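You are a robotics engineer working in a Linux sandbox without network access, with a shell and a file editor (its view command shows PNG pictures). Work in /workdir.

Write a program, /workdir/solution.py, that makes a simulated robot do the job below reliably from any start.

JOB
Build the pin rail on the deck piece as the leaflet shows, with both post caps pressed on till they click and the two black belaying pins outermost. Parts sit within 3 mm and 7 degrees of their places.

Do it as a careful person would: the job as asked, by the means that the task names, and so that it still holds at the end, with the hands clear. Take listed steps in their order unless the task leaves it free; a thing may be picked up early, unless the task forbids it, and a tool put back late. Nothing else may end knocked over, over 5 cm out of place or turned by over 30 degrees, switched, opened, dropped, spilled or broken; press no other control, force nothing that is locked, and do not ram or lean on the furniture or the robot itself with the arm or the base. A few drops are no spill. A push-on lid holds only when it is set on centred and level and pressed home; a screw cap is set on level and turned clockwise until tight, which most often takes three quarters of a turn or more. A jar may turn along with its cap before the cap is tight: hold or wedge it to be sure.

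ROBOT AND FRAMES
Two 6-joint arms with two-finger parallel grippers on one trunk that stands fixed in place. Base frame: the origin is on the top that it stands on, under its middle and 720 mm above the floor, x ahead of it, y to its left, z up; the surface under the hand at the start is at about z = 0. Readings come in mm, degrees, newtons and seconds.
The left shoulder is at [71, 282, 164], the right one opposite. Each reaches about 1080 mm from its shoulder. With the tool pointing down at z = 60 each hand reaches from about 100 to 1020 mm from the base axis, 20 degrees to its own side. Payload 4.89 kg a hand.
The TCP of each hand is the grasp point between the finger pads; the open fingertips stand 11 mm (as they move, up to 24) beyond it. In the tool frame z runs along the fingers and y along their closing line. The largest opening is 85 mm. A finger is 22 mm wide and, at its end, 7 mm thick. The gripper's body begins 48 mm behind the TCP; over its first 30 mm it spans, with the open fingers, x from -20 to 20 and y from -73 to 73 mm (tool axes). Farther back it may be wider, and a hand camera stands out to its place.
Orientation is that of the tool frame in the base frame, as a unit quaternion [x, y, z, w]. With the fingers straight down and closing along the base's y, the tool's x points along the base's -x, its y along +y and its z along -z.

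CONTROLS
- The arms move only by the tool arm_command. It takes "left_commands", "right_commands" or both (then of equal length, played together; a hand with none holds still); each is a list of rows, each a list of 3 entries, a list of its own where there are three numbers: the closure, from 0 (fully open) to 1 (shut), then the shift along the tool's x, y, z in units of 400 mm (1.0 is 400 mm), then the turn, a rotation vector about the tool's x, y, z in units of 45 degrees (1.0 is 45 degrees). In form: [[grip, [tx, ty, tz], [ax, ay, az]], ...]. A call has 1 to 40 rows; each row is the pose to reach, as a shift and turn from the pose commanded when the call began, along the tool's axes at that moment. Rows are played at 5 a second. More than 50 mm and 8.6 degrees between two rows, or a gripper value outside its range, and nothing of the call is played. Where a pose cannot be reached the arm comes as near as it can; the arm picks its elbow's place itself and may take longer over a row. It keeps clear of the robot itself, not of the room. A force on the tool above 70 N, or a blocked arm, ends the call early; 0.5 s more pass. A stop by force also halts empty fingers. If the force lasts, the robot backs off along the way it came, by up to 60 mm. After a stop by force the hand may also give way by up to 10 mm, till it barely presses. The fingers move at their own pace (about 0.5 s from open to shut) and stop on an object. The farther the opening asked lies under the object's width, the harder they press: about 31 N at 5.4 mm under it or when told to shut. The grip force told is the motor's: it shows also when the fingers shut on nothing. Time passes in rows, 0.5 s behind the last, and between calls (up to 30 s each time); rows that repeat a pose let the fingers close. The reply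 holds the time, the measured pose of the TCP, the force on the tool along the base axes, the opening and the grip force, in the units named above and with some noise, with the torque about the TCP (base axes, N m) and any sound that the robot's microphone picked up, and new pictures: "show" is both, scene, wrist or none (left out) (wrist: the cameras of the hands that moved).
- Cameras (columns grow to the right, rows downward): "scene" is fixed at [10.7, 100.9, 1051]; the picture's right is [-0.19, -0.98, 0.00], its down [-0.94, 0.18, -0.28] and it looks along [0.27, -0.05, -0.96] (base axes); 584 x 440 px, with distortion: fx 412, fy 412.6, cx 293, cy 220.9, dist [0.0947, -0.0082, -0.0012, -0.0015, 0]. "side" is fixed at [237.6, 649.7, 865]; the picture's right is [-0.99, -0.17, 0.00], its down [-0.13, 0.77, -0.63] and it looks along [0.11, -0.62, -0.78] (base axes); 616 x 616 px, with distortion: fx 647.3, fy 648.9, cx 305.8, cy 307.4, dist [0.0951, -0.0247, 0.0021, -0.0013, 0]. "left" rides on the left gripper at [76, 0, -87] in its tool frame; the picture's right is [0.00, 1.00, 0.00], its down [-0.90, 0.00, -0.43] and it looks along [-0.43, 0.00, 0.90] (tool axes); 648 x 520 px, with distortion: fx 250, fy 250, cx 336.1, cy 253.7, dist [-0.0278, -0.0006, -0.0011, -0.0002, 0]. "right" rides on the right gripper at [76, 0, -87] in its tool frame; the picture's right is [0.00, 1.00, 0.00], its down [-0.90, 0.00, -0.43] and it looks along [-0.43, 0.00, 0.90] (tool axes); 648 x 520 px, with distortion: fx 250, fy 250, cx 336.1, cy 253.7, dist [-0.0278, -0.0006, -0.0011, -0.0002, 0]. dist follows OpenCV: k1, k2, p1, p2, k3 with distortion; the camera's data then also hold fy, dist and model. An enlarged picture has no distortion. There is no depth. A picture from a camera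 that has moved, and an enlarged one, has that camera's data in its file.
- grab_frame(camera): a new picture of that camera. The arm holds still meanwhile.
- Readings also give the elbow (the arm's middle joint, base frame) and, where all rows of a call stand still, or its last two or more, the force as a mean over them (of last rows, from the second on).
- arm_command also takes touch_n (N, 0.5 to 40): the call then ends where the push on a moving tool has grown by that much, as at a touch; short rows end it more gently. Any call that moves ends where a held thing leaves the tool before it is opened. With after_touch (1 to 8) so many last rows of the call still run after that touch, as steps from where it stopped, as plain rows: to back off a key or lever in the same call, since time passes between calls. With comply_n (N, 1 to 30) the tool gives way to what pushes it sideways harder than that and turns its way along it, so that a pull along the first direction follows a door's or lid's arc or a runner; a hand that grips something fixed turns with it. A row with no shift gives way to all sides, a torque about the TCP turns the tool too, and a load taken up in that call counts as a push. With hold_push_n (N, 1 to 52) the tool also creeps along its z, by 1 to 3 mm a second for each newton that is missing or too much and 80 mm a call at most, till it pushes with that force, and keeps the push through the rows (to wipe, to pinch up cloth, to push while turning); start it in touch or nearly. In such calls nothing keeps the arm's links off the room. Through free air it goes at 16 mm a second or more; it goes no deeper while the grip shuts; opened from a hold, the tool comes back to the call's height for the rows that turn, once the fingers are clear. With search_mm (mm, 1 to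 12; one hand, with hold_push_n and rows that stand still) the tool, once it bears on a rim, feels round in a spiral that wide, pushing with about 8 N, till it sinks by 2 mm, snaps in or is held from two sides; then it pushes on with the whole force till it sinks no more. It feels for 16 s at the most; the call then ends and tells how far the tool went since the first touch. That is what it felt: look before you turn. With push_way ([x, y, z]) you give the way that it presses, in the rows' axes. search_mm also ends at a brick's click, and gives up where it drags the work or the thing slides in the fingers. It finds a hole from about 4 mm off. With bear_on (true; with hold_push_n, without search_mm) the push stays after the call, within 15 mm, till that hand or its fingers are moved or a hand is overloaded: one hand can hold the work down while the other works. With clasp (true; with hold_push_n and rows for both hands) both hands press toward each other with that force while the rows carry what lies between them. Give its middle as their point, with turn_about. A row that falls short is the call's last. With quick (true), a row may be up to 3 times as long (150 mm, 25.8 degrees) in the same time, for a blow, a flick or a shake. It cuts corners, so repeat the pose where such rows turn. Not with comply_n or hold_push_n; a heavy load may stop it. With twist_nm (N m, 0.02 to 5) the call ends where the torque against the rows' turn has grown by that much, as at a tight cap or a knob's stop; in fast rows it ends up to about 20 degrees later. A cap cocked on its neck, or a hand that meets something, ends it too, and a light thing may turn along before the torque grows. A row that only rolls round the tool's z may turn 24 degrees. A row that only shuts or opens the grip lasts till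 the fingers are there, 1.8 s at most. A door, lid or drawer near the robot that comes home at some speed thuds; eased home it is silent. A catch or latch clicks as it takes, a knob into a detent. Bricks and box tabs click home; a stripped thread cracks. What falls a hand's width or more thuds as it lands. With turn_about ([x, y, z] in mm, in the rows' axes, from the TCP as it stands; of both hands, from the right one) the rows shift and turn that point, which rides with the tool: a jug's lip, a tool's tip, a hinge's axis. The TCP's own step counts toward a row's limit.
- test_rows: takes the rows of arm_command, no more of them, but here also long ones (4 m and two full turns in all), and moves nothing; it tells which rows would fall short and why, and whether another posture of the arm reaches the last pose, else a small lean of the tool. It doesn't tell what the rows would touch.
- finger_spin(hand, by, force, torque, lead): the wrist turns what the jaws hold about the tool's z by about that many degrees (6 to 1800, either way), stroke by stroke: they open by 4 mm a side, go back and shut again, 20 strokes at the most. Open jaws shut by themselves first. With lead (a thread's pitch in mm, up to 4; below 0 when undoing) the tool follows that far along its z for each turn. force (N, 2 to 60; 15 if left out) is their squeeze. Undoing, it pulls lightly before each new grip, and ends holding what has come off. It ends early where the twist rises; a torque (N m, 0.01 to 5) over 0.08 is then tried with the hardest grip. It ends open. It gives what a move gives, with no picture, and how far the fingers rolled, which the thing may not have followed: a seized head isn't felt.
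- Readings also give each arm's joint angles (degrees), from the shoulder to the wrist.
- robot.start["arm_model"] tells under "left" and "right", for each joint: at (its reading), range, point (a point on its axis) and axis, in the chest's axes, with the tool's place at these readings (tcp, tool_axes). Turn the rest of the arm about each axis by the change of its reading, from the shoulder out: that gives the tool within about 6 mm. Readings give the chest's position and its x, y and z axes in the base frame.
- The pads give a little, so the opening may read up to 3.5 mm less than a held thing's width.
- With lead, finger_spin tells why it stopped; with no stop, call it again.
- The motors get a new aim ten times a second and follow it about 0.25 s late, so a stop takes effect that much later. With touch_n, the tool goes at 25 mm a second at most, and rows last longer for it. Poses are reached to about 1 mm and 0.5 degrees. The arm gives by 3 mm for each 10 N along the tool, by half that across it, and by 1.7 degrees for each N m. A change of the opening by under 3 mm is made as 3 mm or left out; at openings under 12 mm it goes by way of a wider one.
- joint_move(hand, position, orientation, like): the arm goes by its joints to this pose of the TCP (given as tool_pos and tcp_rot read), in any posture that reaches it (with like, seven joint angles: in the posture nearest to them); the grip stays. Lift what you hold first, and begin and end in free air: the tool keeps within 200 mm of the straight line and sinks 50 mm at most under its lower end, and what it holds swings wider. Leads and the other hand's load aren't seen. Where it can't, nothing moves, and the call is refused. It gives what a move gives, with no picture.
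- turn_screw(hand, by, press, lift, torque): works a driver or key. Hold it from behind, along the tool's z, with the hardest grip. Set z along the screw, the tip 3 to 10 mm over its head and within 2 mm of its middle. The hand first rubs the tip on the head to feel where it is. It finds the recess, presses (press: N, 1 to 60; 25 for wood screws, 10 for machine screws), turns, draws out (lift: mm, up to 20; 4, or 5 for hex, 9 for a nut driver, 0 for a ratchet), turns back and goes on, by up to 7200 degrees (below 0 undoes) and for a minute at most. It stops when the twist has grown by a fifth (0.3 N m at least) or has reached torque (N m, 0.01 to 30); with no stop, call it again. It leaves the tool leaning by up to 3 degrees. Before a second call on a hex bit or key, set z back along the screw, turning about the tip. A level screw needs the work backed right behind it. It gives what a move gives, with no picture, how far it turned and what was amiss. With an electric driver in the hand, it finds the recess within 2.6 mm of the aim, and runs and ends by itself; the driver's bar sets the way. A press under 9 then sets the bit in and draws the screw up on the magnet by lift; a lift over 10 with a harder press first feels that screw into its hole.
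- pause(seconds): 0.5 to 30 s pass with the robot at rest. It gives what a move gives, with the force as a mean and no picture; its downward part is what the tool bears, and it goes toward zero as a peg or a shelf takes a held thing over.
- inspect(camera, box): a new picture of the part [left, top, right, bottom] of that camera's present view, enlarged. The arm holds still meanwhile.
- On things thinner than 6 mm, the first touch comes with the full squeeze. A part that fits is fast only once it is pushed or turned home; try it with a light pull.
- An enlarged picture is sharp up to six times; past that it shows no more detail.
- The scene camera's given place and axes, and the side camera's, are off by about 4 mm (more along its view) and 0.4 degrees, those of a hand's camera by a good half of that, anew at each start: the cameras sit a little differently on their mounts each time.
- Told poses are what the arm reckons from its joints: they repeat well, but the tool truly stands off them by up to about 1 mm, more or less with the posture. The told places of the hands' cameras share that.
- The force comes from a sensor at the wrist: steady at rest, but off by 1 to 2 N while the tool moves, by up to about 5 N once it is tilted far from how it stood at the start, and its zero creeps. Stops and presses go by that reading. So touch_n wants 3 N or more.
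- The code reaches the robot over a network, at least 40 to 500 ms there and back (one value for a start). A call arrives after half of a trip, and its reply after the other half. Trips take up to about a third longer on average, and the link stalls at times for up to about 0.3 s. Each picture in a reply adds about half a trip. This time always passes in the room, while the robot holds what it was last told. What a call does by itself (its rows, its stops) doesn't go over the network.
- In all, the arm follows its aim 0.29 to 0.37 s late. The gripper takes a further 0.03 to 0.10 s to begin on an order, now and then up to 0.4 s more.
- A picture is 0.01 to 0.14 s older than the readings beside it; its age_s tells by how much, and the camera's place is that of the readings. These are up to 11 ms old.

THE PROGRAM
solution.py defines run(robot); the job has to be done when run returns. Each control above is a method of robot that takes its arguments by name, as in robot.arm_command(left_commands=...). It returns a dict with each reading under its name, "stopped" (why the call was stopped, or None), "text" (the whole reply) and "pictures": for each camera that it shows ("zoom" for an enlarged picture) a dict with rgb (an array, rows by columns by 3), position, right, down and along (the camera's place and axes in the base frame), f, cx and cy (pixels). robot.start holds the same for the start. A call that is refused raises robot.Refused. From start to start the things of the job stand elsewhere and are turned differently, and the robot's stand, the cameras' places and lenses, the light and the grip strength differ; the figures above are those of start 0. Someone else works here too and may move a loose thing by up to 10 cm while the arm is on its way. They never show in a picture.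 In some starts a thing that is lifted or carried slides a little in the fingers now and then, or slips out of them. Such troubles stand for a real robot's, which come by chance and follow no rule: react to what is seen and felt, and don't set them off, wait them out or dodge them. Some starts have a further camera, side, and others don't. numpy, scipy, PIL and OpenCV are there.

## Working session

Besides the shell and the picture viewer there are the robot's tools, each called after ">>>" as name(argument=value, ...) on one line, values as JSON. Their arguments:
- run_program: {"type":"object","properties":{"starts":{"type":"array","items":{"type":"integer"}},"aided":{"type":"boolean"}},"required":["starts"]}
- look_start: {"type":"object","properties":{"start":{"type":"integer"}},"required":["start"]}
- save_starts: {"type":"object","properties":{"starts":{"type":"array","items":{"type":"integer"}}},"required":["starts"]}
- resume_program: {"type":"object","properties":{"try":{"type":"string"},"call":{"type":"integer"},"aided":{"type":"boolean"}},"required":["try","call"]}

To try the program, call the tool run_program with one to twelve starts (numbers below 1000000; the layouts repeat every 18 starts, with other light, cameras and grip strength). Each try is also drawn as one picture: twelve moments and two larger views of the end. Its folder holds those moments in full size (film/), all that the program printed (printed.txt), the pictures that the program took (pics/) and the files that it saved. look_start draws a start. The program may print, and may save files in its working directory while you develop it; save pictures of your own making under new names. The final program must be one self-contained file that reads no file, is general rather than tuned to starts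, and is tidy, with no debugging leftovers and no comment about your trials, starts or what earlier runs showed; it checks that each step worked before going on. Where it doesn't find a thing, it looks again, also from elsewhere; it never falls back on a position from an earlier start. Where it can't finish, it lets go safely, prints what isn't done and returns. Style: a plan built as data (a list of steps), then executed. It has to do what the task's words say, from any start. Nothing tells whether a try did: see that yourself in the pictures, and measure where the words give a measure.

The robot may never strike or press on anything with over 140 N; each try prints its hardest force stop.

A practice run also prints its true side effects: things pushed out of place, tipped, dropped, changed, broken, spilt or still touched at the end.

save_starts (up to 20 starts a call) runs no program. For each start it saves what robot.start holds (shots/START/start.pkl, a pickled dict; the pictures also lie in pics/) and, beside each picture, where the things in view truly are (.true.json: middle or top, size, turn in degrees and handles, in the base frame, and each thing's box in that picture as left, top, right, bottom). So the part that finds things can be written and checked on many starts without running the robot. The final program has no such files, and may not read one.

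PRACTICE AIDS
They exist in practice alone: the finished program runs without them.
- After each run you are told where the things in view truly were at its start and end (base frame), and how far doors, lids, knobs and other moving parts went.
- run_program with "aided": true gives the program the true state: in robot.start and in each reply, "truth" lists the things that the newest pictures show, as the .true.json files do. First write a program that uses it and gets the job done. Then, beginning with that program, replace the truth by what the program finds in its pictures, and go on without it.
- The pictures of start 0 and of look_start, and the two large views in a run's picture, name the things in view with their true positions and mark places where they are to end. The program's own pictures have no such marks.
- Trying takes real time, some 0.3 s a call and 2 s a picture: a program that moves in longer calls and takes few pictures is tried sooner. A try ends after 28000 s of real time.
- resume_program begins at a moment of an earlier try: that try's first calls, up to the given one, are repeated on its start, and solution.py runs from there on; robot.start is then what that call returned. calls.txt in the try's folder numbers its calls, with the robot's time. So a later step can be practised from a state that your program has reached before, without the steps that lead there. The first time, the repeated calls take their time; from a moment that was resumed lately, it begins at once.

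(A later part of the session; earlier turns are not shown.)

```bash
cd /workdir && sed -n 20,118p src/c_vision.py; cat src/d_arm.py
```

```text
CELL = 4
FINE = (1.5, 1, 0.5, 0.5)
WIDE = (4, 3) + FINE
EDGE_BIAS = 0.25
FOUND = 0.55
SURE = 0.8

Blob = namedtuple("Blob", "likeness spot heading")
Find = namedtuple("Find", "merit sureness pose freedom")


class Freedom:
    """How far things that move as one may be off: shifts and turns in the axes of a frame."""

    def __init__(self, frame, *spread):
        self.frame, self.spread = frame, np.array(spread, float)


def hues(rgb):
    logs = np.log(rgb + 4.0)
    return logs[..., :2] - logs[..., 1:]


def camera_pose(picture):
    pose = shift(*picture["position"])
    axes = np.transpose([picture[key] for key in ("right", "down", "along")])
    pose[:3, :3] = Rotation.from_matrix(axes).as_matrix()
    return pose


def lens_matrix(picture):
    return np.array([[picture["f"], 0, picture["cx"] - 0.5],
                     [0, picture.get("fy", picture["f"]), picture["cy"] - 0.5], [0, 0, 1]])


class View:
    """A picture without distortion, its camera, and the bodies that may block its sight."""

    def __init__(self, picture, mount=np.eye(4), tan=None, blockers=()):
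        self.tan, self.blockers = tan, list(blockers)
        self.pose = camera_pose(picture) @ mount
        self.lens = lens_matrix(picture)
        rgb = np.float32(picture["rgb"])
        if picture.get("dist") is not None:
            rgb = cv2.undistort(rgb, self.lens, np.asarray(picture["dist"], float))
        self.rgb = cv2.GaussianBlur(rgb, (0, 0), 0.8)
        self.size = np.array(rgb.shape[1::-1])
        self.masks = {}

    @property
    def eye(self):
        return self.pose[:3, 3]

    def pixels(self, points):
        seen = (points - self.eye) @ self.pose[:3, :3] @ self.lens.T
        return seen[..., :2] / np.maximum(seen[..., 2:], 1.0)

    def grain(self, points):
        """The width of a pixel at each point."""
        return np.maximum((points - self.eye) @ self.pose[:3, 2], 1.0) / self.lens[0, 0]

    def sample(self, image, points):
        pixels = np.float32(self.pixels(points))
        return cv2.remap(image, pixels, None, cv2.INTER_LINEAR, borderMode=cv2.BORDER_REPLICATE)

    def shows(self, points, *bodies):
        """Which points lie in the picture with nothing but the given bodies before them."""
        pixels = self.pixels(points)
        shown = ((pixels > 4) & (pixels < self.size - 5)).all(1)
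        rays = unit(points - self.eye)
        for blocker in self.blockers:
            misses = norm(np.cross(rays, blocker.centre - self.eye), axis=1)
            near = shown & (misses < blocker.radius)
            if blocker not in bodies and near.any():
                shown[near] = ~blocker.hides(self.eye, points[near])
        return shown

    def read_tan(self, deck):
        """Takes this camera's brightness and colour cast from the deck."""
        points = carry(deck.pose, box(range(-24, 25, 4), range(-80, 81, 10), (0,)))
        points = points[self.shows(points)] if self.shows(points).any() else points
        self.tan, self.masks = np.median(self.sample(self.rgb, points[None])[0], 0) + 1e-3, {}
        return self.tan

    def mask(self, colour):
        if colour not in self.masks:
            u, v = (hues(self.rgb) - hues(self.tan) + DECK_HUE).transpose(2, 0, 1)
            self.masks[colour] = np.float32(COLOURS[colour](u, v, self.rgb[..., 1] / self.tan[1]))
        return self.masks[colour]

    def cells(self, point, normal):
        """Where the middles of the coarse picture's cells meet a plane."""
        columns, rows = (np.arange(count) * CELL + (CELL - 1) / 2 for count in self.size // CELL)
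        pixels = np.insert(np.stack(np.meshgrid(columns, rows), -1), 2, 1, -1)
        rays = pixels @ inv(self.lens).T @ self.pose[:3, :3].T
        depths = dot(point - self.eye, normal) / np.maximum(rays @ normal, 1e-3)
        return self.eye + rays * depths[..., None]

    def silhouette(self, solid, pose):
# ---------------------------------------------------------------- the arms

LEVELS = (160, 220, 285, 110, 70)


class Trouble(Exception):
    """A move or a check did not go as planned."""


class NoWay(Trouble):
    """A move can't be made from here; nothing has gone wrong yet."""


def stride(start, goal):
    """The length of a move, with a turn counted as the shift that takes as long."""
    return max(np.divide(apart(start, goal), (1, 0.15)))


def line(start, goal, pace=40.0):
    """The poses of the rows that lead straight to a goal, at most pace mm apart."""
    count = int(stride(start, goal) / pace) + 1
    return [between(start, goal, (k + 1) / count) for k in range(count)]


def lean_of(pose):
    return angle(pose[:3, 2], -UP)


def lean_cost(lean):
    return lean / 15 + (lean / 45) ** 2


def hand_fits(pose, gap, margin, things):
    plates, rest = (Body([solid], pose) for solid in gripper(gap))
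    return not any(body.meets(thing, margin + more)
                   for body, more in ((plates, 0), (rest, 1.5)) for thing in things)


class Linkage:
    """Where an arm's links are for a pose of its tool."""

    def __init__(self, start, name, pose):
        model = start["arm_model"][name]
        chest = shift(*start["chest position"])
        chest[:3, :3] = np.transpose(start["chest axes"])
        self.pivots = carry(chest, model["point"])
        self.axes = unit(np.array(model["axis"])) @ chest[:3, :3].T
        self.limits = 0.98 * np.transpose(model["range"])
        self.first_joints, self.first_pose = np.array(model["at"]), pose

    def forward(self, joints):
        """The tool's pose, and a point and the axis of each joint."""
        pose, pivots, axes = np.eye(4), [], []
        for pivot, axis, change in zip(self.pivots, self.axes, joints - self.first_joints):
            pivots.append(carry(pose, pivot))
            axes.append(pose[:3, :3] @ axis)
            pose = pose @ shift(*pivot) @ turn(*axis * change) @ shift(*-pivot)
        return pose @ self.first_pose, np.array(pivots), np.array(axes)

    def solve(self, pose):
        """The joint angles that reach a pose with the elbow up, or None."""
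        joints = self.first_joints.copy()
        for _ in range(30):
            tool, pivots, axes = self.forward(joints)
            error = np.r_[(pose[:3, 3] - tool[:3, 3]) / 8, turn_of(pose @ inv(tool))]
            if norm(error) < 0.01:
                joints[6] = (joints[6] + 180) % 360 - 180
                inside = (joints >= self.limits[0]) & (joints <= self.limits[1])
                return joints if inside.all() and joints[3] > 20 and 25 < joints[5] < 155 else None
            rates = np.hstack([np.radians(np.cross(axes, tool[:3, 3] - pivots)) / 8, axes])
            step = rates @ np.linalg.solve(rates.T @ rates + 1e-3 * np.eye(6), error)
            joints += step * min(1, 25 / abs(step[:6]).max())
        return None

    def bones(self, joints):
        """The corners of the line along the links, from the foot to the flange."""
        tool, pivots, axes = self.forward(joints)
        across = unit(pivots[1] - pivots[0])
        elbow = pivots[3] + across * dot(pivots[1] - pivots[3], across)
        wrist = pivots[6] + axes[6] * dot(pivots[5] - pivots[6], axes[6])
        return np.array([pivots[0] * (1, 1, 0), *pivots[:2], elbow, *pivots[3:6], wrist,
                         carry(tool, (0, 0, -190))])

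    def balls(self, joints):
        """The middles of balls that cover the links, eight to each bone."""
        bones = self.bones(joints)
        return np.concatenate(np.linspace(bones[:-1], bones[1:], 8, axis=1))

    def bodies(self, joints, pose, gap):
        """The links and the hand as things that are in the way."""
        bones = self.bones(joints)
        ball = np.vstack([circle(40, z, 6) for z in (-40, 40)] + [circle(58, 0, 6)])
        links = Solid([swept(ball, pair) for pair in zip(bones, bones[1:])], None, 500)
        return [Body([links]), Body(gripper(gap), pose)]

    def fits(self, pose, gap, margin, things):
        """Whether the hand and the links keep clear of things, and of the arm's own foot."""
        joints = self.solve(pose) if hand_fits(pose, gap, margin, things) else None
        if joints is None:
            return False
        balls = self.balls(joints)
        return (Body(gripper(gap), pose).clears(balls[:16], LINK_RADIUS)
                and all(thing.clears(balls[8:], LINK_RADIUS + 6) for thing in things))

    def sweep(self, start, goal, pace):
        """The poses of the rows that turn the joints evenly from one pose to another, if any."""
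        ends = self.solve(start), self.solve(goal)
        if ends[0] is None or ends[1] is None:
            return []
        poses = [self.forward(joints)[0] for joints in np.linspace(*ends, 9)]
        count = int(8 * max(map(stride, poses, poses[1:])) / pace) + 2
        return [self.forward(joints)[0] for joints in np.linspace(*ends, count)]

    def strain(self, pose):
        """How awkward a pose is: leant, turned, too near or far, or on the other arm's side."""
        foot = self.pivots[0, :2]
        return (lean_cost(lean_of(pose)) + angle(pose[:3, 1], DOWN[:3, 1]) / 120
                + abs(norm(pose[:2, 3] - foot) - 520) / 300 + max(0, 150 - pose[0, 3]) / 25
                + max(0, -np.sign(foot[1]) * pose[1, 3] - 60) / 100)


class Passage:
    """The free ways among things for a hand with a gap, and with a load at a pose in it."""

    def __init__(self, linkage, things, gap, load=None):
        self.linkage, self.things, self.gap, self.load = linkage, things, gap, load
        self.corners = np.vstack([Body(gripper(0)).corners] + ([load.extent] if load else []))
        self.levels, self.pace = (sorted(LEVELS), 20) if load else (LEVELS, 40)

    def allows(self, poses, margin):
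        for pose in poses:
            if not self.linkage.fits(pose, self.gap, margin, self.things):
                return False
            if self.load:
                load = self.load.at(pose @ self.load.pose)
                balls = self.linkage.balls(self.linkage.solve(pose))
                if (not load.clears(balls, LINK_RADIUS)
                        or any(load.meets(thing, margin) for thing in self.things)):
                    return False
        return True

    def climbs(self, pose):
        """The ways up to each level: straight, or first back along the tool or off the trunk."""
        bends = [pose @ shift(z=-back) for back in (0, 40, 80)] + [shift(x=60) @ pose]
        for level in self.levels:
            for bend in bends:
                top = raised(bend, max(0, level - carry(bend, self.corners)[:, 2].min()))
                poses = line(pose, bend, 0.75 * self.pace) + line(bend, top, 0.75 * self.pace)
                if self.allows([each for each in poses if stride(pose, each) > 5], -1):
                    yield poses
                    break

    def routes(self, start, goal):
        """The ways that go up, across and down; a load goes as low as it can, and slowly."""
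        ups, downs = list(self.climbs(start)), list(self.climbs(goal))
        pairs = [(ups[min(k, len(ups) - 1)], downs[min(k, len(downs) - 1)])
                 for k in range(max(len(ups), len(downs))) if ups and downs]
        x, y = (start + goal)[:2, 3] / 2
        detours = [[], [shift(x, y, 320) @ DOWN], [shift(380, y / 2, 360) @ DOWN]]
        for margin, detour, (up, down) in product((10, 3), detours, pairs):
            stops = [up[-1], *detour, down[-1]]
            legs = [self.linkage.sweep(*ends, self.pace) for ends in zip(stops, stops[1:])]
            if all(legs) and self.allows(sum(legs, [])[1:-1], margin):
                yield up + sum(legs, []) + down[::-1]


class Arm:
    """An arm with its hand and its camera, and what it holds."""

    def __init__(self, robot, name):
        self.robot, self.name = robot, name
        self.read(robot.start)
        self.linkage = Linkage(robot.start, name, self.pose)
        self.aim, self.opening, self.trail = self.pose, OPEN, [self.pose]
        self.load = self.hold = None
        self.clicks = 0
        self.frame = robot.start["pictures"][name]
        self.camera = inv(self.pose) @ camera_pose(self.frame)
        self.mount, self.tan = np.eye(4), None

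    def call(self, control, **arguments):
        try:
            return control(**arguments)
        except self.robot.Refused as refusal:
            raise Trouble(f"the robot refused: {refusal}") from refusal

    def read(self, reply):
        self.pose = shift(*reply[f"{self.name}_tool_pos"])
        self.pose[:3, :3] = Rotation.from_quat(reply[f"{self.name}_tcp_rot"]).as_matrix()
        self.gap = reply[f"{self.name}_finger_gap"]
        self.joints = np.array(reply[f"{self.name}_joint angles"])

    def bodies(self):
        return self.linkage.bodies(self.joints, self.pose, max(round(self.gap) - 2, 0))

    def rows(self, poses):
        """The command for poses; its turns run on past a half turn."""
        rows, turned = [], np.zeros(3)
        for step in (inv(self.aim) @ pose for pose in poses):
            ways = turn_of(step) - np.outer((0, 360), unit(turn_of(step)))
            turned = ways[norm(ways - turned, axis=1).argmin()]
            rows.append([1 - self.opening / OPEN, (step[:3, 3] / 400).tolist(),
                         (turned / 45).tolist()])
        return {f"{self.name}_commands": rows}

    # Finding ways

    def can_follow(self, poses):
        """Whether the robot says that it can take the tool through poses."""
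        some = poses[::-(len(poses) // 30 + 1)][::-1]
        return "fall short" not in self.call(self.robot.test_rows, **self.rows(some))["text"]

    def reaches(self, *poses):
        """Whether the robot says that it can come down on these poses in turn."""
        start, goal = (raised(pose, max(0, 220 - pose[2, 3])) for pose in (self.pose, poses[0]))
        way = self.linkage.sweep(start, goal, 150)
        return bool(way) and self.can_follow(way + list(poses))

    def passage(self, things):
        if self.load:
            return Passage(self.linkage, things, round(self.gap), self.load.at(self.hold))
        return Passage(self.linkage, things, self.opening)

    def routes(self, goal, things):
        """Ways to a goal; the last of them first lead back the way that the hand has come."""
        passage = self.passage(things)
        yield from islice(passage.routes(self.aim, goal), 8)
        back = line(self.aim, self.trail[-1], passage.pace) + self.trail[::-1]
        if passage.allows(back, -1):
            yield from (back + route for route in islice(passage.routes(back[-1], goal), 8))

    # Moving

    def reckon_aim(self, poses, touched):
        """Works out the pose that the robot now aims at, since the next rows count from it."""
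        aims = poses[-1:]
        if touched:
            aims = [aim for ends in zip([self.aim] + poses, poses) for aim in line(*ends, 0.5)]
        aim = min(aims, key=lambda aim: norm((aim - self.pose)[:3, 3]))
        self.aim = between(aim, self.pose, 0.4 if max(apart(aim, self.pose)) < 1.5 else 1)

    def play(self, poses, **options):
        """Moves through poses and tells if it touched; without options it has to arrive."""
        length = 40 if options else 26
        for first in range(0, len(poses), length):
            piece = poses[first:first + length]
            reply = self.call(self.robot.arm_command, **self.rows(piece), **options)
            touched = bool(options and reply["stopped"])
            self.read(reply)
            self.reckon_aim(piece, touched)
            self.clicks += "snap" in str(reply.get("heard"))
            if self.load:
                self.load.pose = self.pose @ self.hold
                if self.gap < 2.5 or "left the" in (reply["stopped"] or ""):
                    raise Trouble(f"the {self.load.kind.name} slipped out of the fingers")
            if touched:
                return True
            if not options and (reply["stopped"] or apart(self.pose, piece[-1])[0] > 25):
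                raise Trouble(f"the {self.name} arm did not arrive ({reply['stopped']})")
        return False

    def move(self, goal, pace=40.0, **options):
        return self.play(line(self.aim, goal, pace) + [goal], **options)

    def go(self, goal, things):
        """Moves to a goal by a way that is free of things and of the robot itself."""
        route = next(filter(self.can_follow, self.routes(goal, things)), None)
        if route is None:
            raise NoWay(f"the {self.name} hand finds no free way")
        self.play(route + [goal])
        self.trail = route

    def settle(self, goal, points):
        """Moves until points that ride with the hand are within 0.4 mm of their goals."""
        points = carry(inv(self.pose), points)
        for _ in range(3):
            self.play(line(self.aim, raised(goal, 3), 10) + [goal] * 2)
            if abs(carry(self.pose, points) - carry(goal, points))[:, :2].max() < 0.4:
                return

    def grip(self, opening):
        self.opening = opening
        self.play([self.aim] * 3)

    def picture(self, points):
        """An enlarged picture that takes in these points."""
        seen = carry(inv(self.pose @ self.camera @ self.mount), points)
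        rays = np.clip(seen / np.maximum(seen[:, 2:], 1), (-2, -2, 1), (2, 2, 1))
        pixels = cv2.projectPoints(rays, np.zeros(3), np.zeros(3), lens_matrix(self.frame),
                                   np.asarray(self.frame.get("dist", np.zeros(5)), float))[0][:, 0]
        size = np.array(self.frame["rgb"].shape[1::-1])
        low, high = np.clip([pixels.min(0), pixels.max(0)], 0, size)
        half = size * np.clip(((high - low) / size).max(), 1 / 6, 0.9) / 2
        middle = np.clip((low + high) / 2, half, size - half)
        window = np.r_[middle - half, middle + half].astype(int).tolist()
        picture = self.call(self.robot.inspect, camera=self.name, box=window)["pictures"]["zoom"]
        self.pose = camera_pose(picture) @ inv(self.camera)
        return picture
```

```bash
cd /workdir && cat src/e_bench.py src/f_planner.py
```

```text
# ---------------------------------------------------------------- the bench

CLEAR_HEIGHT = 370
# First looks at the bench: where the hands go before each, and the cameras that are tried.
OUTLOOKS = [({}, ("scene", "side")),
            ({"right": shift(440, -310, CLEAR_HEIGHT) @ DOWN,
              "left": shift(440, 420, CLEAR_HEIGHT) @ DOWN}, ("scene", "side")),
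            *(({"right": shift(x, y, CLEAR_HEIGHT) @ turn(y=-18) @ DOWN}, ("right", "scene"))
              for x, y in ((330, 0), (380, 60), (280, -60)))]
# Ways to look at a spot: the tilt of the sight, its angle to the tool, and its least length.
SIGHTS = ((16, 8, 260), (32, 8, 260), (55, 8, 320), (55, 28, 320))
# Rounds of looks for missing parts, as spots from the board's middle.
SEARCH = 2 * [[(-10, -140), (-10, 140)]] + [[(60, 400), (-170, 170), (-170, -170), (60, -400)]]


def cheapest_first(options):
    return [option[1:] for option in sorted(options, key=lambda option: option[0])]


def middle_of(points):
    return (points.min(0) + points.max(0)) / 2


class Bench:
    """What is known of the things on the bench, and how the hands get about among them."""

    def __init__(self, robot):
        self.robot = robot
        self.arms = [Arm(robot, "right"), Arm(robot, "left")]
        self.board, self.deck, self.leaflet = Body(BOARD), Body(DECK), Body(LEAFLET)
        self.fixtures = [self.board, self.deck, self.leaflet, Body(TRUNK)]
        self.kit, self.room, self.parts, self.hints, self.looks = [], [], [], [], []
        self.waiting = {}

    # Getting about

    def obstacles(self, arm, part=None, as_they_stand=False):
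        """All that an arm must keep clear of; plans count on the other arm waiting aside."""
        things = self.room + self.fixtures + self.parts
        for other in self.arms:
            if other is not arm:
                things += other.bodies() if as_they_stand or other.load else self.waiting[other]
        return [thing for thing in things if thing is not part]

    def waiting_place(self, arm):
        x = min(self.leaflet.pose[0, 3] - 20, 540)
        return shift(x, 470 if arm.name == "left" else -325, CLEAR_HEIGHT) @ DOWN

    def park(self, arm):
        if apart(arm.pose, self.waiting_place(arm))[0] > 15:
            arm.go(self.waiting_place(arm), self.obstacles(arm, arm.load, as_they_stand=True))

    def take_turn(self, arm):
        """One arm moves at a time, while the other waits aside or holds its load still."""
        for other in self.arms:
            if other is not arm and not other.load:
                self.park(other)
        return arm

    def travel(self, arm, goal, opening):
        self.arm = self.take_turn(arm)
        arm.opening = opening
        arm.go(goal, self.obstacles(arm, arm.load, as_they_stand=True))

    def effort(self, arm, pose):
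        return arm.linkage.strain(pose) + 0.6 * (arm is not self.arm)

    # Looking

    def limbs(self):
        return [body for arm in self.arms for body in arm.bodies()]

    def look(self, arm, points):
        picture = arm.picture(points)
        view = View(picture, arm.mount, arm.tan, self.fixtures + self.parts + self.limbs())
        self.looks.append((middle_of(points), view.eye))
        return view

    def staleness(self, spot, eye):
        """How much a sight is like earlier ones of the same spot, above all the last."""
        eyes = [other for seen, other in self.looks[::-1] if norm(seen - spot) < 60]
        return sum((1.5 if age else 8) * max(0, 1 - angle(other - spot, eye - spot) / 50)
                   for age, other in enumerate(eyes))

    def vantages(self, points, arms, part):
        """Arms and their poses for a fresh view of points, or of a part there, the best first."""
        spot = middle_of(points)
        radius = norm(points - spot, axis=1).max()
        probes = part.points[::25] if part else spot + np.vstack([circle(8, 5, 8), circle(25, 5, 8)])
        blockers = self.fixtures + [other for other in self.parts if other is not part]
        blockers += [body for arm in self.arms if arm.load for body in arm.bodies()]
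        options = []
        for (tilt, gaze, length), bearing in product(SIGHTS, range(0, 360, 30)):
            sight = carry(turn(z=bearing) @ turn(y=-tilt), -UP)
            eye = spot - max(length, 1.9 * radius) * sight
            hidden = np.any([blocker.hides(eye, probes) for blocker in blockers], 0)
            cost = 8 * hidden.mean() + self.staleness(spot, eye)
            for arm, yaw in product(arms, range(0, 360, 45)):
                pose = turn(z=yaw) @ DOWN
                pose = swing(carry(pose @ turn(y=-gaze), UP), sight) @ pose
                pose = shift(*eye - carry(pose, arm.camera[:3, 3])) @ pose
                options.append((cost + self.effort(arm, pose), arm, pose, eye))
        things = {arm: self.obstacles(arm) for arm in arms}
        for arm, pose, eye in cheapest_first(options):
            if arm.linkage.fits(pose, OPEN, 12, things[arm]):
                balls, ray = arm.linkage.balls(arm.linkage.solve(pose)), np.linspace(eye, spot, 12)
                if norm(balls[:, None] - ray, axis=2).min() > LINK_RADIUS + 15:
                    yield arm, pose

    def face(self, points, arms, part=None):
        """Takes one of these arms to where its camera sees points, and returns it."""
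        for arm, pose in islice(self.vantages(points, arms, part), 30):
            if self.take_turn(arm).reaches(pose):
                with suppress(NoWay):
                    self.travel(arm, pose, OPEN)
                    return arm
        raise NoWay("no hand can look there")

    def view_of(self, points, part=None):
        free = [arm for arm in self.arms if not arm.load]
        return self.look(self.face(points, free, part), points)

    # Finding the fixtures

    def fixtures_show(self, camera):
        """Tells if a camera shows the board, the deck and the leaflet, and places them roughly."""
        picture = self.arm.call(self.robot.grab_frame, camera=camera)["pictures"][camera]
        view, both = View(picture, blockers=self.limbs()), [self.board, self.deck]
        rough, results = find_board(view), []
        for yaw in (0, 180):
            self.board.pose = rough @ turn(z=yaw)
            self.deck.pose = self.board.pose @ DECK_ON_BOARD
            view.read_tan(self.deck)
            free = dict.fromkeys(both, Freedom(rough, 10, 10, 0.1, 0.1, 0.1, 3))
            sureness = fit([(view, body) for body in both], free, (15, 10, 5, 2))
            results.append((sureness, self.board.pose))
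        sureness, self.board.pose = max(results, key=lambda result: result[0])
        self.deck.pose = self.board.pose @ DECK_ON_BOARD
        contrast, self.leaflet.pose = find_leaflet(view, self.board)
        return sureness > 0.65 and contrast > 0.07

    def find_fixtures(self):
        for moves, cameras in OUTLOOKS:
            for arm in self.arms:
                if arm.name in moves:
                    arm.move(raised(arm.pose, CLEAR_HEIGHT - arm.pose[2, 3]))
                    arm.move(moves[arm.name])
            if any(self.fixtures_show(camera) for camera in cameras
                   if camera in self.robot.start["pictures"]):
                return
        raise Trouble("the board and the leaflet are not to be seen")

    def calibrate(self, arm):
        """Finds the deck, and from it and the open fingers how a camera sits on its hand."""
        for _ in range(4):
            points = carry(self.deck.pose, box((-70, 70), (-145, 145), (0,)))
            self.face(points, [arm])
            arm.grip(OPEN)
            far = self.look(arm, swept(points, square(20, 0)))
            near = self.look(arm, carry(arm.pose, box((-18, 18), (-52, 52), (-24, 18))))
            near.tan, near.blockers = far.read_tan(self.deck), []
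            fingers = Body(pads(arm.gap), arm.pose)
            together = [self.board, self.deck, self.leaflet]
            free = dict.fromkeys(together, Freedom(self.deck.pose, 15, 15, 0.01, 0.001, 0.001, 2))
            fit([(far, self.deck)], free, (25, 15, 8, 4))
            free.update(dict.fromkeys((far, near), Freedom(near.pose, 3, 3, 3, 0.25, 0.25, 0.25)))
            if fit([(far, self.deck), (near, fingers)], free, (6,) + WIDE) > 0.75:
                arm.mount, arm.tan = inv(arm.pose @ arm.camera) @ near.pose, far.tan
                self.looks.clear()
                return
        raise Trouble(f"the {arm.name} camera does not make out the deck and its own fingers")

    def begin(self, kit):
        """Finds the fixtures and the parts of a kit; the walls lie beyond where the arms start."""
        reach = np.vstack([arm.linkage.balls(arm.joints) for arm in self.arms])
        self.find_fixtures()
        self.kit = kit
        self.room = room(max(self.leaflet.extent[:, 0].max(), reach[:, 0].max() + 75),
                         min(RIGHT_WALL, reach[:, 1].min() - LINK_RADIUS - 10))
        for arm in self.arms:
            place = self.waiting_place(arm)
            self.waiting[arm] = arm.linkage.bodies(arm.linkage.solve(place), place, OPEN)
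        for arm in self.arms:
            self.calibrate(arm)
        self.survey()

    # Finding the parts

    def holders(self, kind):
        return [holder.at(self.board.pose @ holder.pose) for holder in kind.holders]

    def is_astray(self, part):
        return all(apart(part.pose, holder.pose)[0] > 5 for holder in self.holders(part.kind))

    def missing(self):
        """The kinds of which fewer parts are known than the kit has."""
        kinds = {kind.name: kind for kind in self.kit}.values()
        return [kind for kind in kinds if sum(part.kind is kind for part in self.parts)
                < sum(each is kind for each in self.kit)]

    def rest(self, part):
        """Corrects a small error in a loose part's height, so that it lies on what is under it."""
        lifts = np.arange(-4, 6, 0.25)
        supports = [self.room[0], self.board, self.deck]
        free = [not any(part.at(raised(part.pose, lift)).meets(support, 0) for support in supports)
                for lift in lifts]
        if free[-1] and not free[0]:
            part.pose = raised(part.pose, lifts[free.index(True)])

    def add(self, part, views):
        """Takes note of a part unless it is one that is known already, and tells if it did."""
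        if not part or any(norm(part.centre - other.centre) < 8 for other in self.parts):
            return False
        self.rest(part)
        self.parts.append(part)
        for view in views:
            view.blockers.append(part)
        return True

    def forget(self, part):
        """Marks a part as one that has to be found again."""
        self.parts.remove(part)
        self.hints.append((part.kind, np.minimum(part.centre, (np.inf, np.inf, 30))))

    def check_holders(self, views):
        for view, kind in product(views, self.missing()):
            for holder in self.holders(kind):
                part = Body(kind.solids, holder.pose, kind)
                freedom = Freedom(part.pose, 1.5, 1.5, 0.3, 0.5, 0.5, 0.5)
                if filled([view], part) > 0.5 and match([view], part, freedom, FINE) > 0.7:
                    self.add(part, views)

    def examine(self, kind, spot):
        """Looks at a spot from two sides; returns the part of this kind that is there, or None."""
        points = spot + circle(1.15 * Body(kind.solids).radius + 45, 0)
        with suppress(NoWay):
            first = self.view_of(points)
            if any(blobs(first, kind, spot[2])):
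                return locate([first, self.view_of(points)], kind, spot)
        return None

    def leads(self, views, kind):
        """Patches that may be a part of this kind, on the bench or high up on another part."""
        for view in views:
            low = [blob for blob in blobs(view, kind, 20)
                   if blob.spot[0] > 0 and abs(blob.spot[1]) < 560]
            high = [blob for blob in blobs(view, kind, 120)
                    if not all(part.clears(blob.spot[None], 12) for part in self.parts)]
            yield from (blob for blob in low + high if blob.likeness > -0.5)

    def search(self, spots):
        """Looks round these spots, and more closely at all that may be a missing part."""
        views = []
        for spot in spots:
            with suppress(NoWay):
                views.append(self.view_of(spot + circle(200, 0)))
        self.check_holders(views)
        for kind in self.missing():
            misses = []
            while any(each is kind for each in self.missing()) and len(misses) < 3:
                fresh = [blob for blob in self.leads(views, kind)
                         if all(norm(blob.spot - miss) > 30 for miss in misses)]
                if not fresh:
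                    break
                spot = max(fresh, key=lambda blob: blob.likeness).spot
                if not self.add(self.examine(kind, spot), views):
                    misses.append(spot)

    def survey(self):
        """Looks for the missing parts: where they were last seen, then in ever wider rounds."""
        rounds = [[spot] for _, spot in self.hints]
        rounds += [[self.board.pose[:3, 3] + (x, y, 0) for x, y in spots] for spots in SEARCH]
        self.hints.clear()
        for spots in rounds:
            if self.missing():
                self.search(spots)


# ---------------------------------------------------------------- choosing a move

HOVER = 20
LIFT = 45
LET_GO = 7
MOST_LEAN = 70
LEANS = range(-165, 180, 15)
# Where the fingertips' middle may be instead of right on a part: to the side, and how deep.
LIGHT_HOLDS = ((0, 3.5), (4, 7), (6, 5), (7.5, 3.5), (1.5, 3), (-1.5, 3), (-6, 3.5), (8, 2.5),
               (0, 2))

# grip: the tool's pose on the part     opening: the gap before     back: the way in and out
Grasp = namedtuple("Grasp", "arm part grip opening back")


def span(part, grip):
    """A part's width between the fingers."""
    return min(round(np.ptp(part.corners @ grip[:3, 1])), OPEN - LET_GO)


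def upward(pose):
    """The direction that leads up in the plane of a tool's finger plates."""
    return unit(UP - pose[2, 1] * pose[:3, 1])


def grips(part, way, height):
    """The tool's poses on a part for one direction and height, the firmest first."""
    kind, downhill = part.kind, -np.sign((part.pose @ way)[2, 0])
    holds = [(0, kind.depth), (0, kind.depth / 2 + 1), *LIGHT_HOLDS]
    if kind is RAIL:
        holds += [(0, 1), (0, -1)]
    tip = fingertip(span(part, way))
    return [shift(z=height) @ way @ shift(-across * downhill, 0, depth - tip)
            for across, depth in holds]


class Seat:
    """Where a kind of part fits into a base, and how high over that it first touches."""

    most_tip = 0

    def __init__(self, kind, base, place, entry, most_lean=MOST_LEAN):
        self.kind, self.base, self.place = kind, base, place
        self.entry, self.most_lean = entry, most_lean
        self.twists = [turn(x=flip) @ turn(z=spin) for flip in kind.flips for spin in kind.spins]

    @property
    def pose(self):
        return self.base.pose @ self.place

    @property
    def part(self):
        return Body(self.kind.solids, self.pose, self.kind)

    def framing(self, part):
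        """Points round a part and round the mouth of the seat, for a picture to take in."""
        mouth = self.pose[:3, 3] + circle(38 if self.kind is POST else 28, self.entry)
        return np.vstack([mouth, swept(part.extent, box((-8, 8), (-8, 8), (0, 10)))])

    def ways(self):
        """The directions from which fingers may shut on the part, with heights and costs."""
        return [(turn(z=spin) @ turn(y=180 + lean), self.kind.grips, 0)
                for spin, lean in product(self.kind.spins, LEANS)]

    def least_lean(self, way):
        return max(0, min(lean_of(self.pose @ twist @ way) for twist in self.twists) - self.most_tip)

    def poses(self, grip):
        """The poses in which a part held by a grip may be let go here, each with its cost."""
        return [(self.pose @ twist, 0) for twist in self.twists
                if lean_of(self.pose @ twist @ grip) < self.most_lean + self.most_tip]


class Place(Seat):
    """A place in the open, into which a part falls when it is put down a little tipped."""

    def __init__(self, kind, base, place, most_tip):
        super().__init__(kind, base, place, entry=20)
        self.most_tip = most_tip

    def ways(self):
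        low, high = self.part.ends[:, 2]
        heights = sorted(np.linspace(low + 7, high - 7, round((high - low) ** 0.5 / 1.7)),
                         key=lambda height: abs(height - self.kind.grips[0]))
        spins = [turn(z=spin) for spin in range(0, 360, 15)]
        across = [(spin @ turn(x=skew) @ turn(y=180 + lean), heights, abs(skew) / 6)
                  for spin, skew, lean in product(spins, (0, 25, -25), LEANS)]
        by_the_ends = [(spin @ turn(x=side), [(low + high) / 2], 2)
                       for spin, side in product(spins, (90, -90))]
        return across + by_the_ends

    def poses(self, grip):
        part, results = self.part, []
        for (pose, _), share in product(super().poses(grip), (0, 1 / 3, 2 / 3, 1)):
            hand = pose @ grip
            tip = unit(np.cross(hand[:3, 2], -UP)) * share * min(self.most_tip, lean_of(hand))
            tipped = nudged(pose, shift(*part.centre), (0, 0, 0, *tip))
            fall = BOARD_TOP - carry(tipped, part.corners)[:, 2].min()
            if lean_of(tipped @ grip) < self.most_lean and fall < 30:
                results.append((raised(tipped, fall), fall / 3))
        return results


class Planner:
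    """Chooses how to take hold of parts, with regard to where they are to go."""

    def __init__(self, bench):
        self.bench = bench
        self.tried = []

    def setbacks(self, pose):
        """How often the hand has already tried much the same pose."""
        return sum(distance < 40 and degrees < 20
                   for distance, degrees in (apart(pose, other) for other in self.tried))

    # Where a part may go on its way

    def places(self, part, upright=False):
        """Places on the board where a part can lie or stand, the most open and handy first."""
        bench = self.bench
        things = [thing for thing in bench.fixtures + bench.parts if thing not in (part, bench.board)]
        things += bench.holders(POST) + bench.holders(WOODEN_PIN)
        attitude = (np.eye(4) if upright else turn(y=90)) @ shift(*-part.middle)
        attitude = raised(attitude, -carry(attitude, part.corners)[:, 2].min())
        options = []
        for x, y, yaw in product((-85, -45, 0, 80), range(-220, 221, 55),
                                 (0,) if upright else range(0, 360, 45)):
            pose = shift(x, y) @ turn(z=yaw) @ attitude
            axis = carry(pose, np.linspace(*part.ends, 13))
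            probes = carry(bench.board.pose, swept(axis, [(0, 0, 0), (0, 0, 80)]))
            space = min(thing.distance(probes, 70).min() for thing in things)
            if space > 25 and (abs(axis[:, :2]) < (115, 250)).all():
                hand = placed(DOWN, carry(bench.board.pose, (x, y, 0)))
                cost = min(arm.linkage.strain(hand) for arm in bench.arms) - space / 25
                options.append((cost, Place(part.kind, bench.board, pose, 21 if upright else 45)))
        return [place for place, in cheapest_first(options)]

    def stands(self, part):
        """Where a part can be stood upright, to be taken again from above."""
        if part.kind is CAP:
            return self.places(part, upright=True)[:6]
        seats = [Seat(part.kind, holder, np.eye(4), holder.ends[1, 2])
                 for holder in self.bench.holders(part.kind)]
        others = [other for other in self.bench.parts if other is not part]
        return [seat for seat in seats if not any(seat.part.meets(other, 3) for other in others)]

    def handy_places(self, part, seat):
        """Places from which a part that lies there can be seated or stood upright."""
        def is_handy(place):
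            pose, part.pose = part.pose, place.pose
            try:
                return any(self.move([part], goals, 4) for goals in (self.stands(part), [seat]))
            finally:
                part.pose = pose

        return list(islice(filter(is_handy, self.places(part)[:40]), 8))

    # How it may be held

    def endings(self, arm, part, grip, goals):
        """Goals and a held part's poses there that leave room for the hand, the easiest first."""
        things, width = self.bench.obstacles(arm, part), span(part, grip)
        options = []
        for goal in goals:
            for pose, cost in goal.poses(grip):
                turning = apart(arm.pose, pose @ grip)[1] if arm.load else 0
                options.append((cost + arm.linkage.strain(pose @ grip) + turning / 200, goal, pose))
        for goal, pose in cheapest_first(options)[:40]:
            if all(arm.linkage.fits(raised(pose @ grip, height), width + more, 0.5, things)
                   for height, more in ((0, LET_GO), (0, 0), (goal.entry + HOVER, LET_GO))):
                yield goal, pose

    def reachable_endings(self, arm, part, grip, goals):
        for goal, pose in islice(self.endings(arm, part, grip, goals), 6):
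            hand = pose @ grip
            if self.bench.take_turn(arm).reaches(raised(hand, goal.entry + HOVER), hand):
                yield goal, pose

    def grasp_by(self, arm, part, grip, play):
        """The grasp with which a hand can come to a grip, with so much play to each side, or None."""
        things, pose, width = self.bench.obstacles(arm, part), part.pose @ grip, span(part, grip)
        if (not arm.linkage.fits(pose, width, 0.7, things)
                or Body(gripper(width + 4), pose).meets(part, 1)):
            return None
        aside = play * unit(np.cross(UP, pose[:3, 1]))
        for back, more in product((upward(pose), -pose[:3, 2]), (20, 12, 7)):
            lifted = part.at(shift(*LIFT * back) @ part.pose)
            if (all(arm.linkage.fits(shift(*offset) @ pose, width + more + 2 * play, 0.7, things)
                    for offset in (aside, -aside, 15 * back, 35 * back, 60 * back))
                    and not any(lifted.meets(thing, 0) for thing in things)):
                return Grasp(arm, part, grip, width + more, back)
        return None

    def options(self, part, goal):
        """The grips worth trying: the cost of each, the group it is in, itself and its play."""
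        for number, (way, heights, cost) in enumerate(goal.ways()):
            pose = part.pose @ way
            if (lean_of(pose) > MOST_LEAN or abs(pose[2, 1]) > 0.75 or span(part, way) > OPEN - 20
                    or (lean := goal.least_lean(way)) > goal.most_lean - 3):
                continue
            for (rank, height), arm in product(enumerate(heights), self.bench.arms):
                pose = part.pose @ shift(z=height) @ way
                total = (cost + lean_cost(lean) + self.bench.effort(arm, pose) + 0.3 * rank
                         + 2 * self.setbacks(pose))
                for (lightness, grip), play in product(enumerate(grips(part, way, height)), (2, 0)):
                    yield total + lightness / 4 - play / 2, (arm, part, number, rank), grip, play

    def grasps(self, parts, goals):
        """Grasps that fit and that serve one of these like goals, the easiest first."""
        options = [option for part in parts if goals for option in self.options(part, goals[0])]
        served = set()
        for group, grip, play in cheapest_first(options):
            grasp = group not in served and self.grasp_by(*group[:2], grip, play)
            if grasp and any(self.endings(*grasp[:3], goals)):
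                served.add(group)
                yield grasp

    def stages(self, parts, seat):
        """Parts with goals for them: the seat itself, then stands, then handier places."""
        yield parts, [seat]
        for part in parts:
            yield [part], self.stands(part)
        for part in parts:
            yield [part], self.handy_places(part, seat)

    def goal_for(self, grasp, goals):
        """A goal to which the arm can take a part by a grasp, all the way, or None."""
        arm, part, grip, opening, back = grasp
        things = self.bench.obstacles(arm, part)
        before, after = (shift(*far * back) @ part.pose @ grip for far in (60, LIFT))
        empty = Passage(arm.linkage, things, opening)
        loaded = Passage(arm.linkage, things, span(part, grip), part.at(inv(grip)))
        if (self.bench.take_turn(arm).reaches(before, part.pose @ grip)
                and any(empty.routes(arm.aim, before))):
            for goal, pose in self.reachable_endings(arm, part, grip, goals):
                if any(loaded.routes(after, raised(pose @ grip, goal.entry + HOVER))):
                    return goal
        return None

    def move(self, parts, goals, tries):
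        """A grasp and a goal that go together, or None."""
        for grasp in islice(self.grasps(parts, goals), tries):
            if goal := self.goal_for(grasp, goals):
                return grasp, goal
        return None

    def next_move(self, parts, seat):
        """A move that brings one of these parts nearer to a seat, or None; strays go first."""
        strays = [part for part in parts if self.bench.is_astray(part)]
        for group in (strays, [part for part in parts if part not in strays]):
            for some, goals in self.stages(group, seat):
                if move := self.move(some, goals, 40):
                    return move
        return None
```

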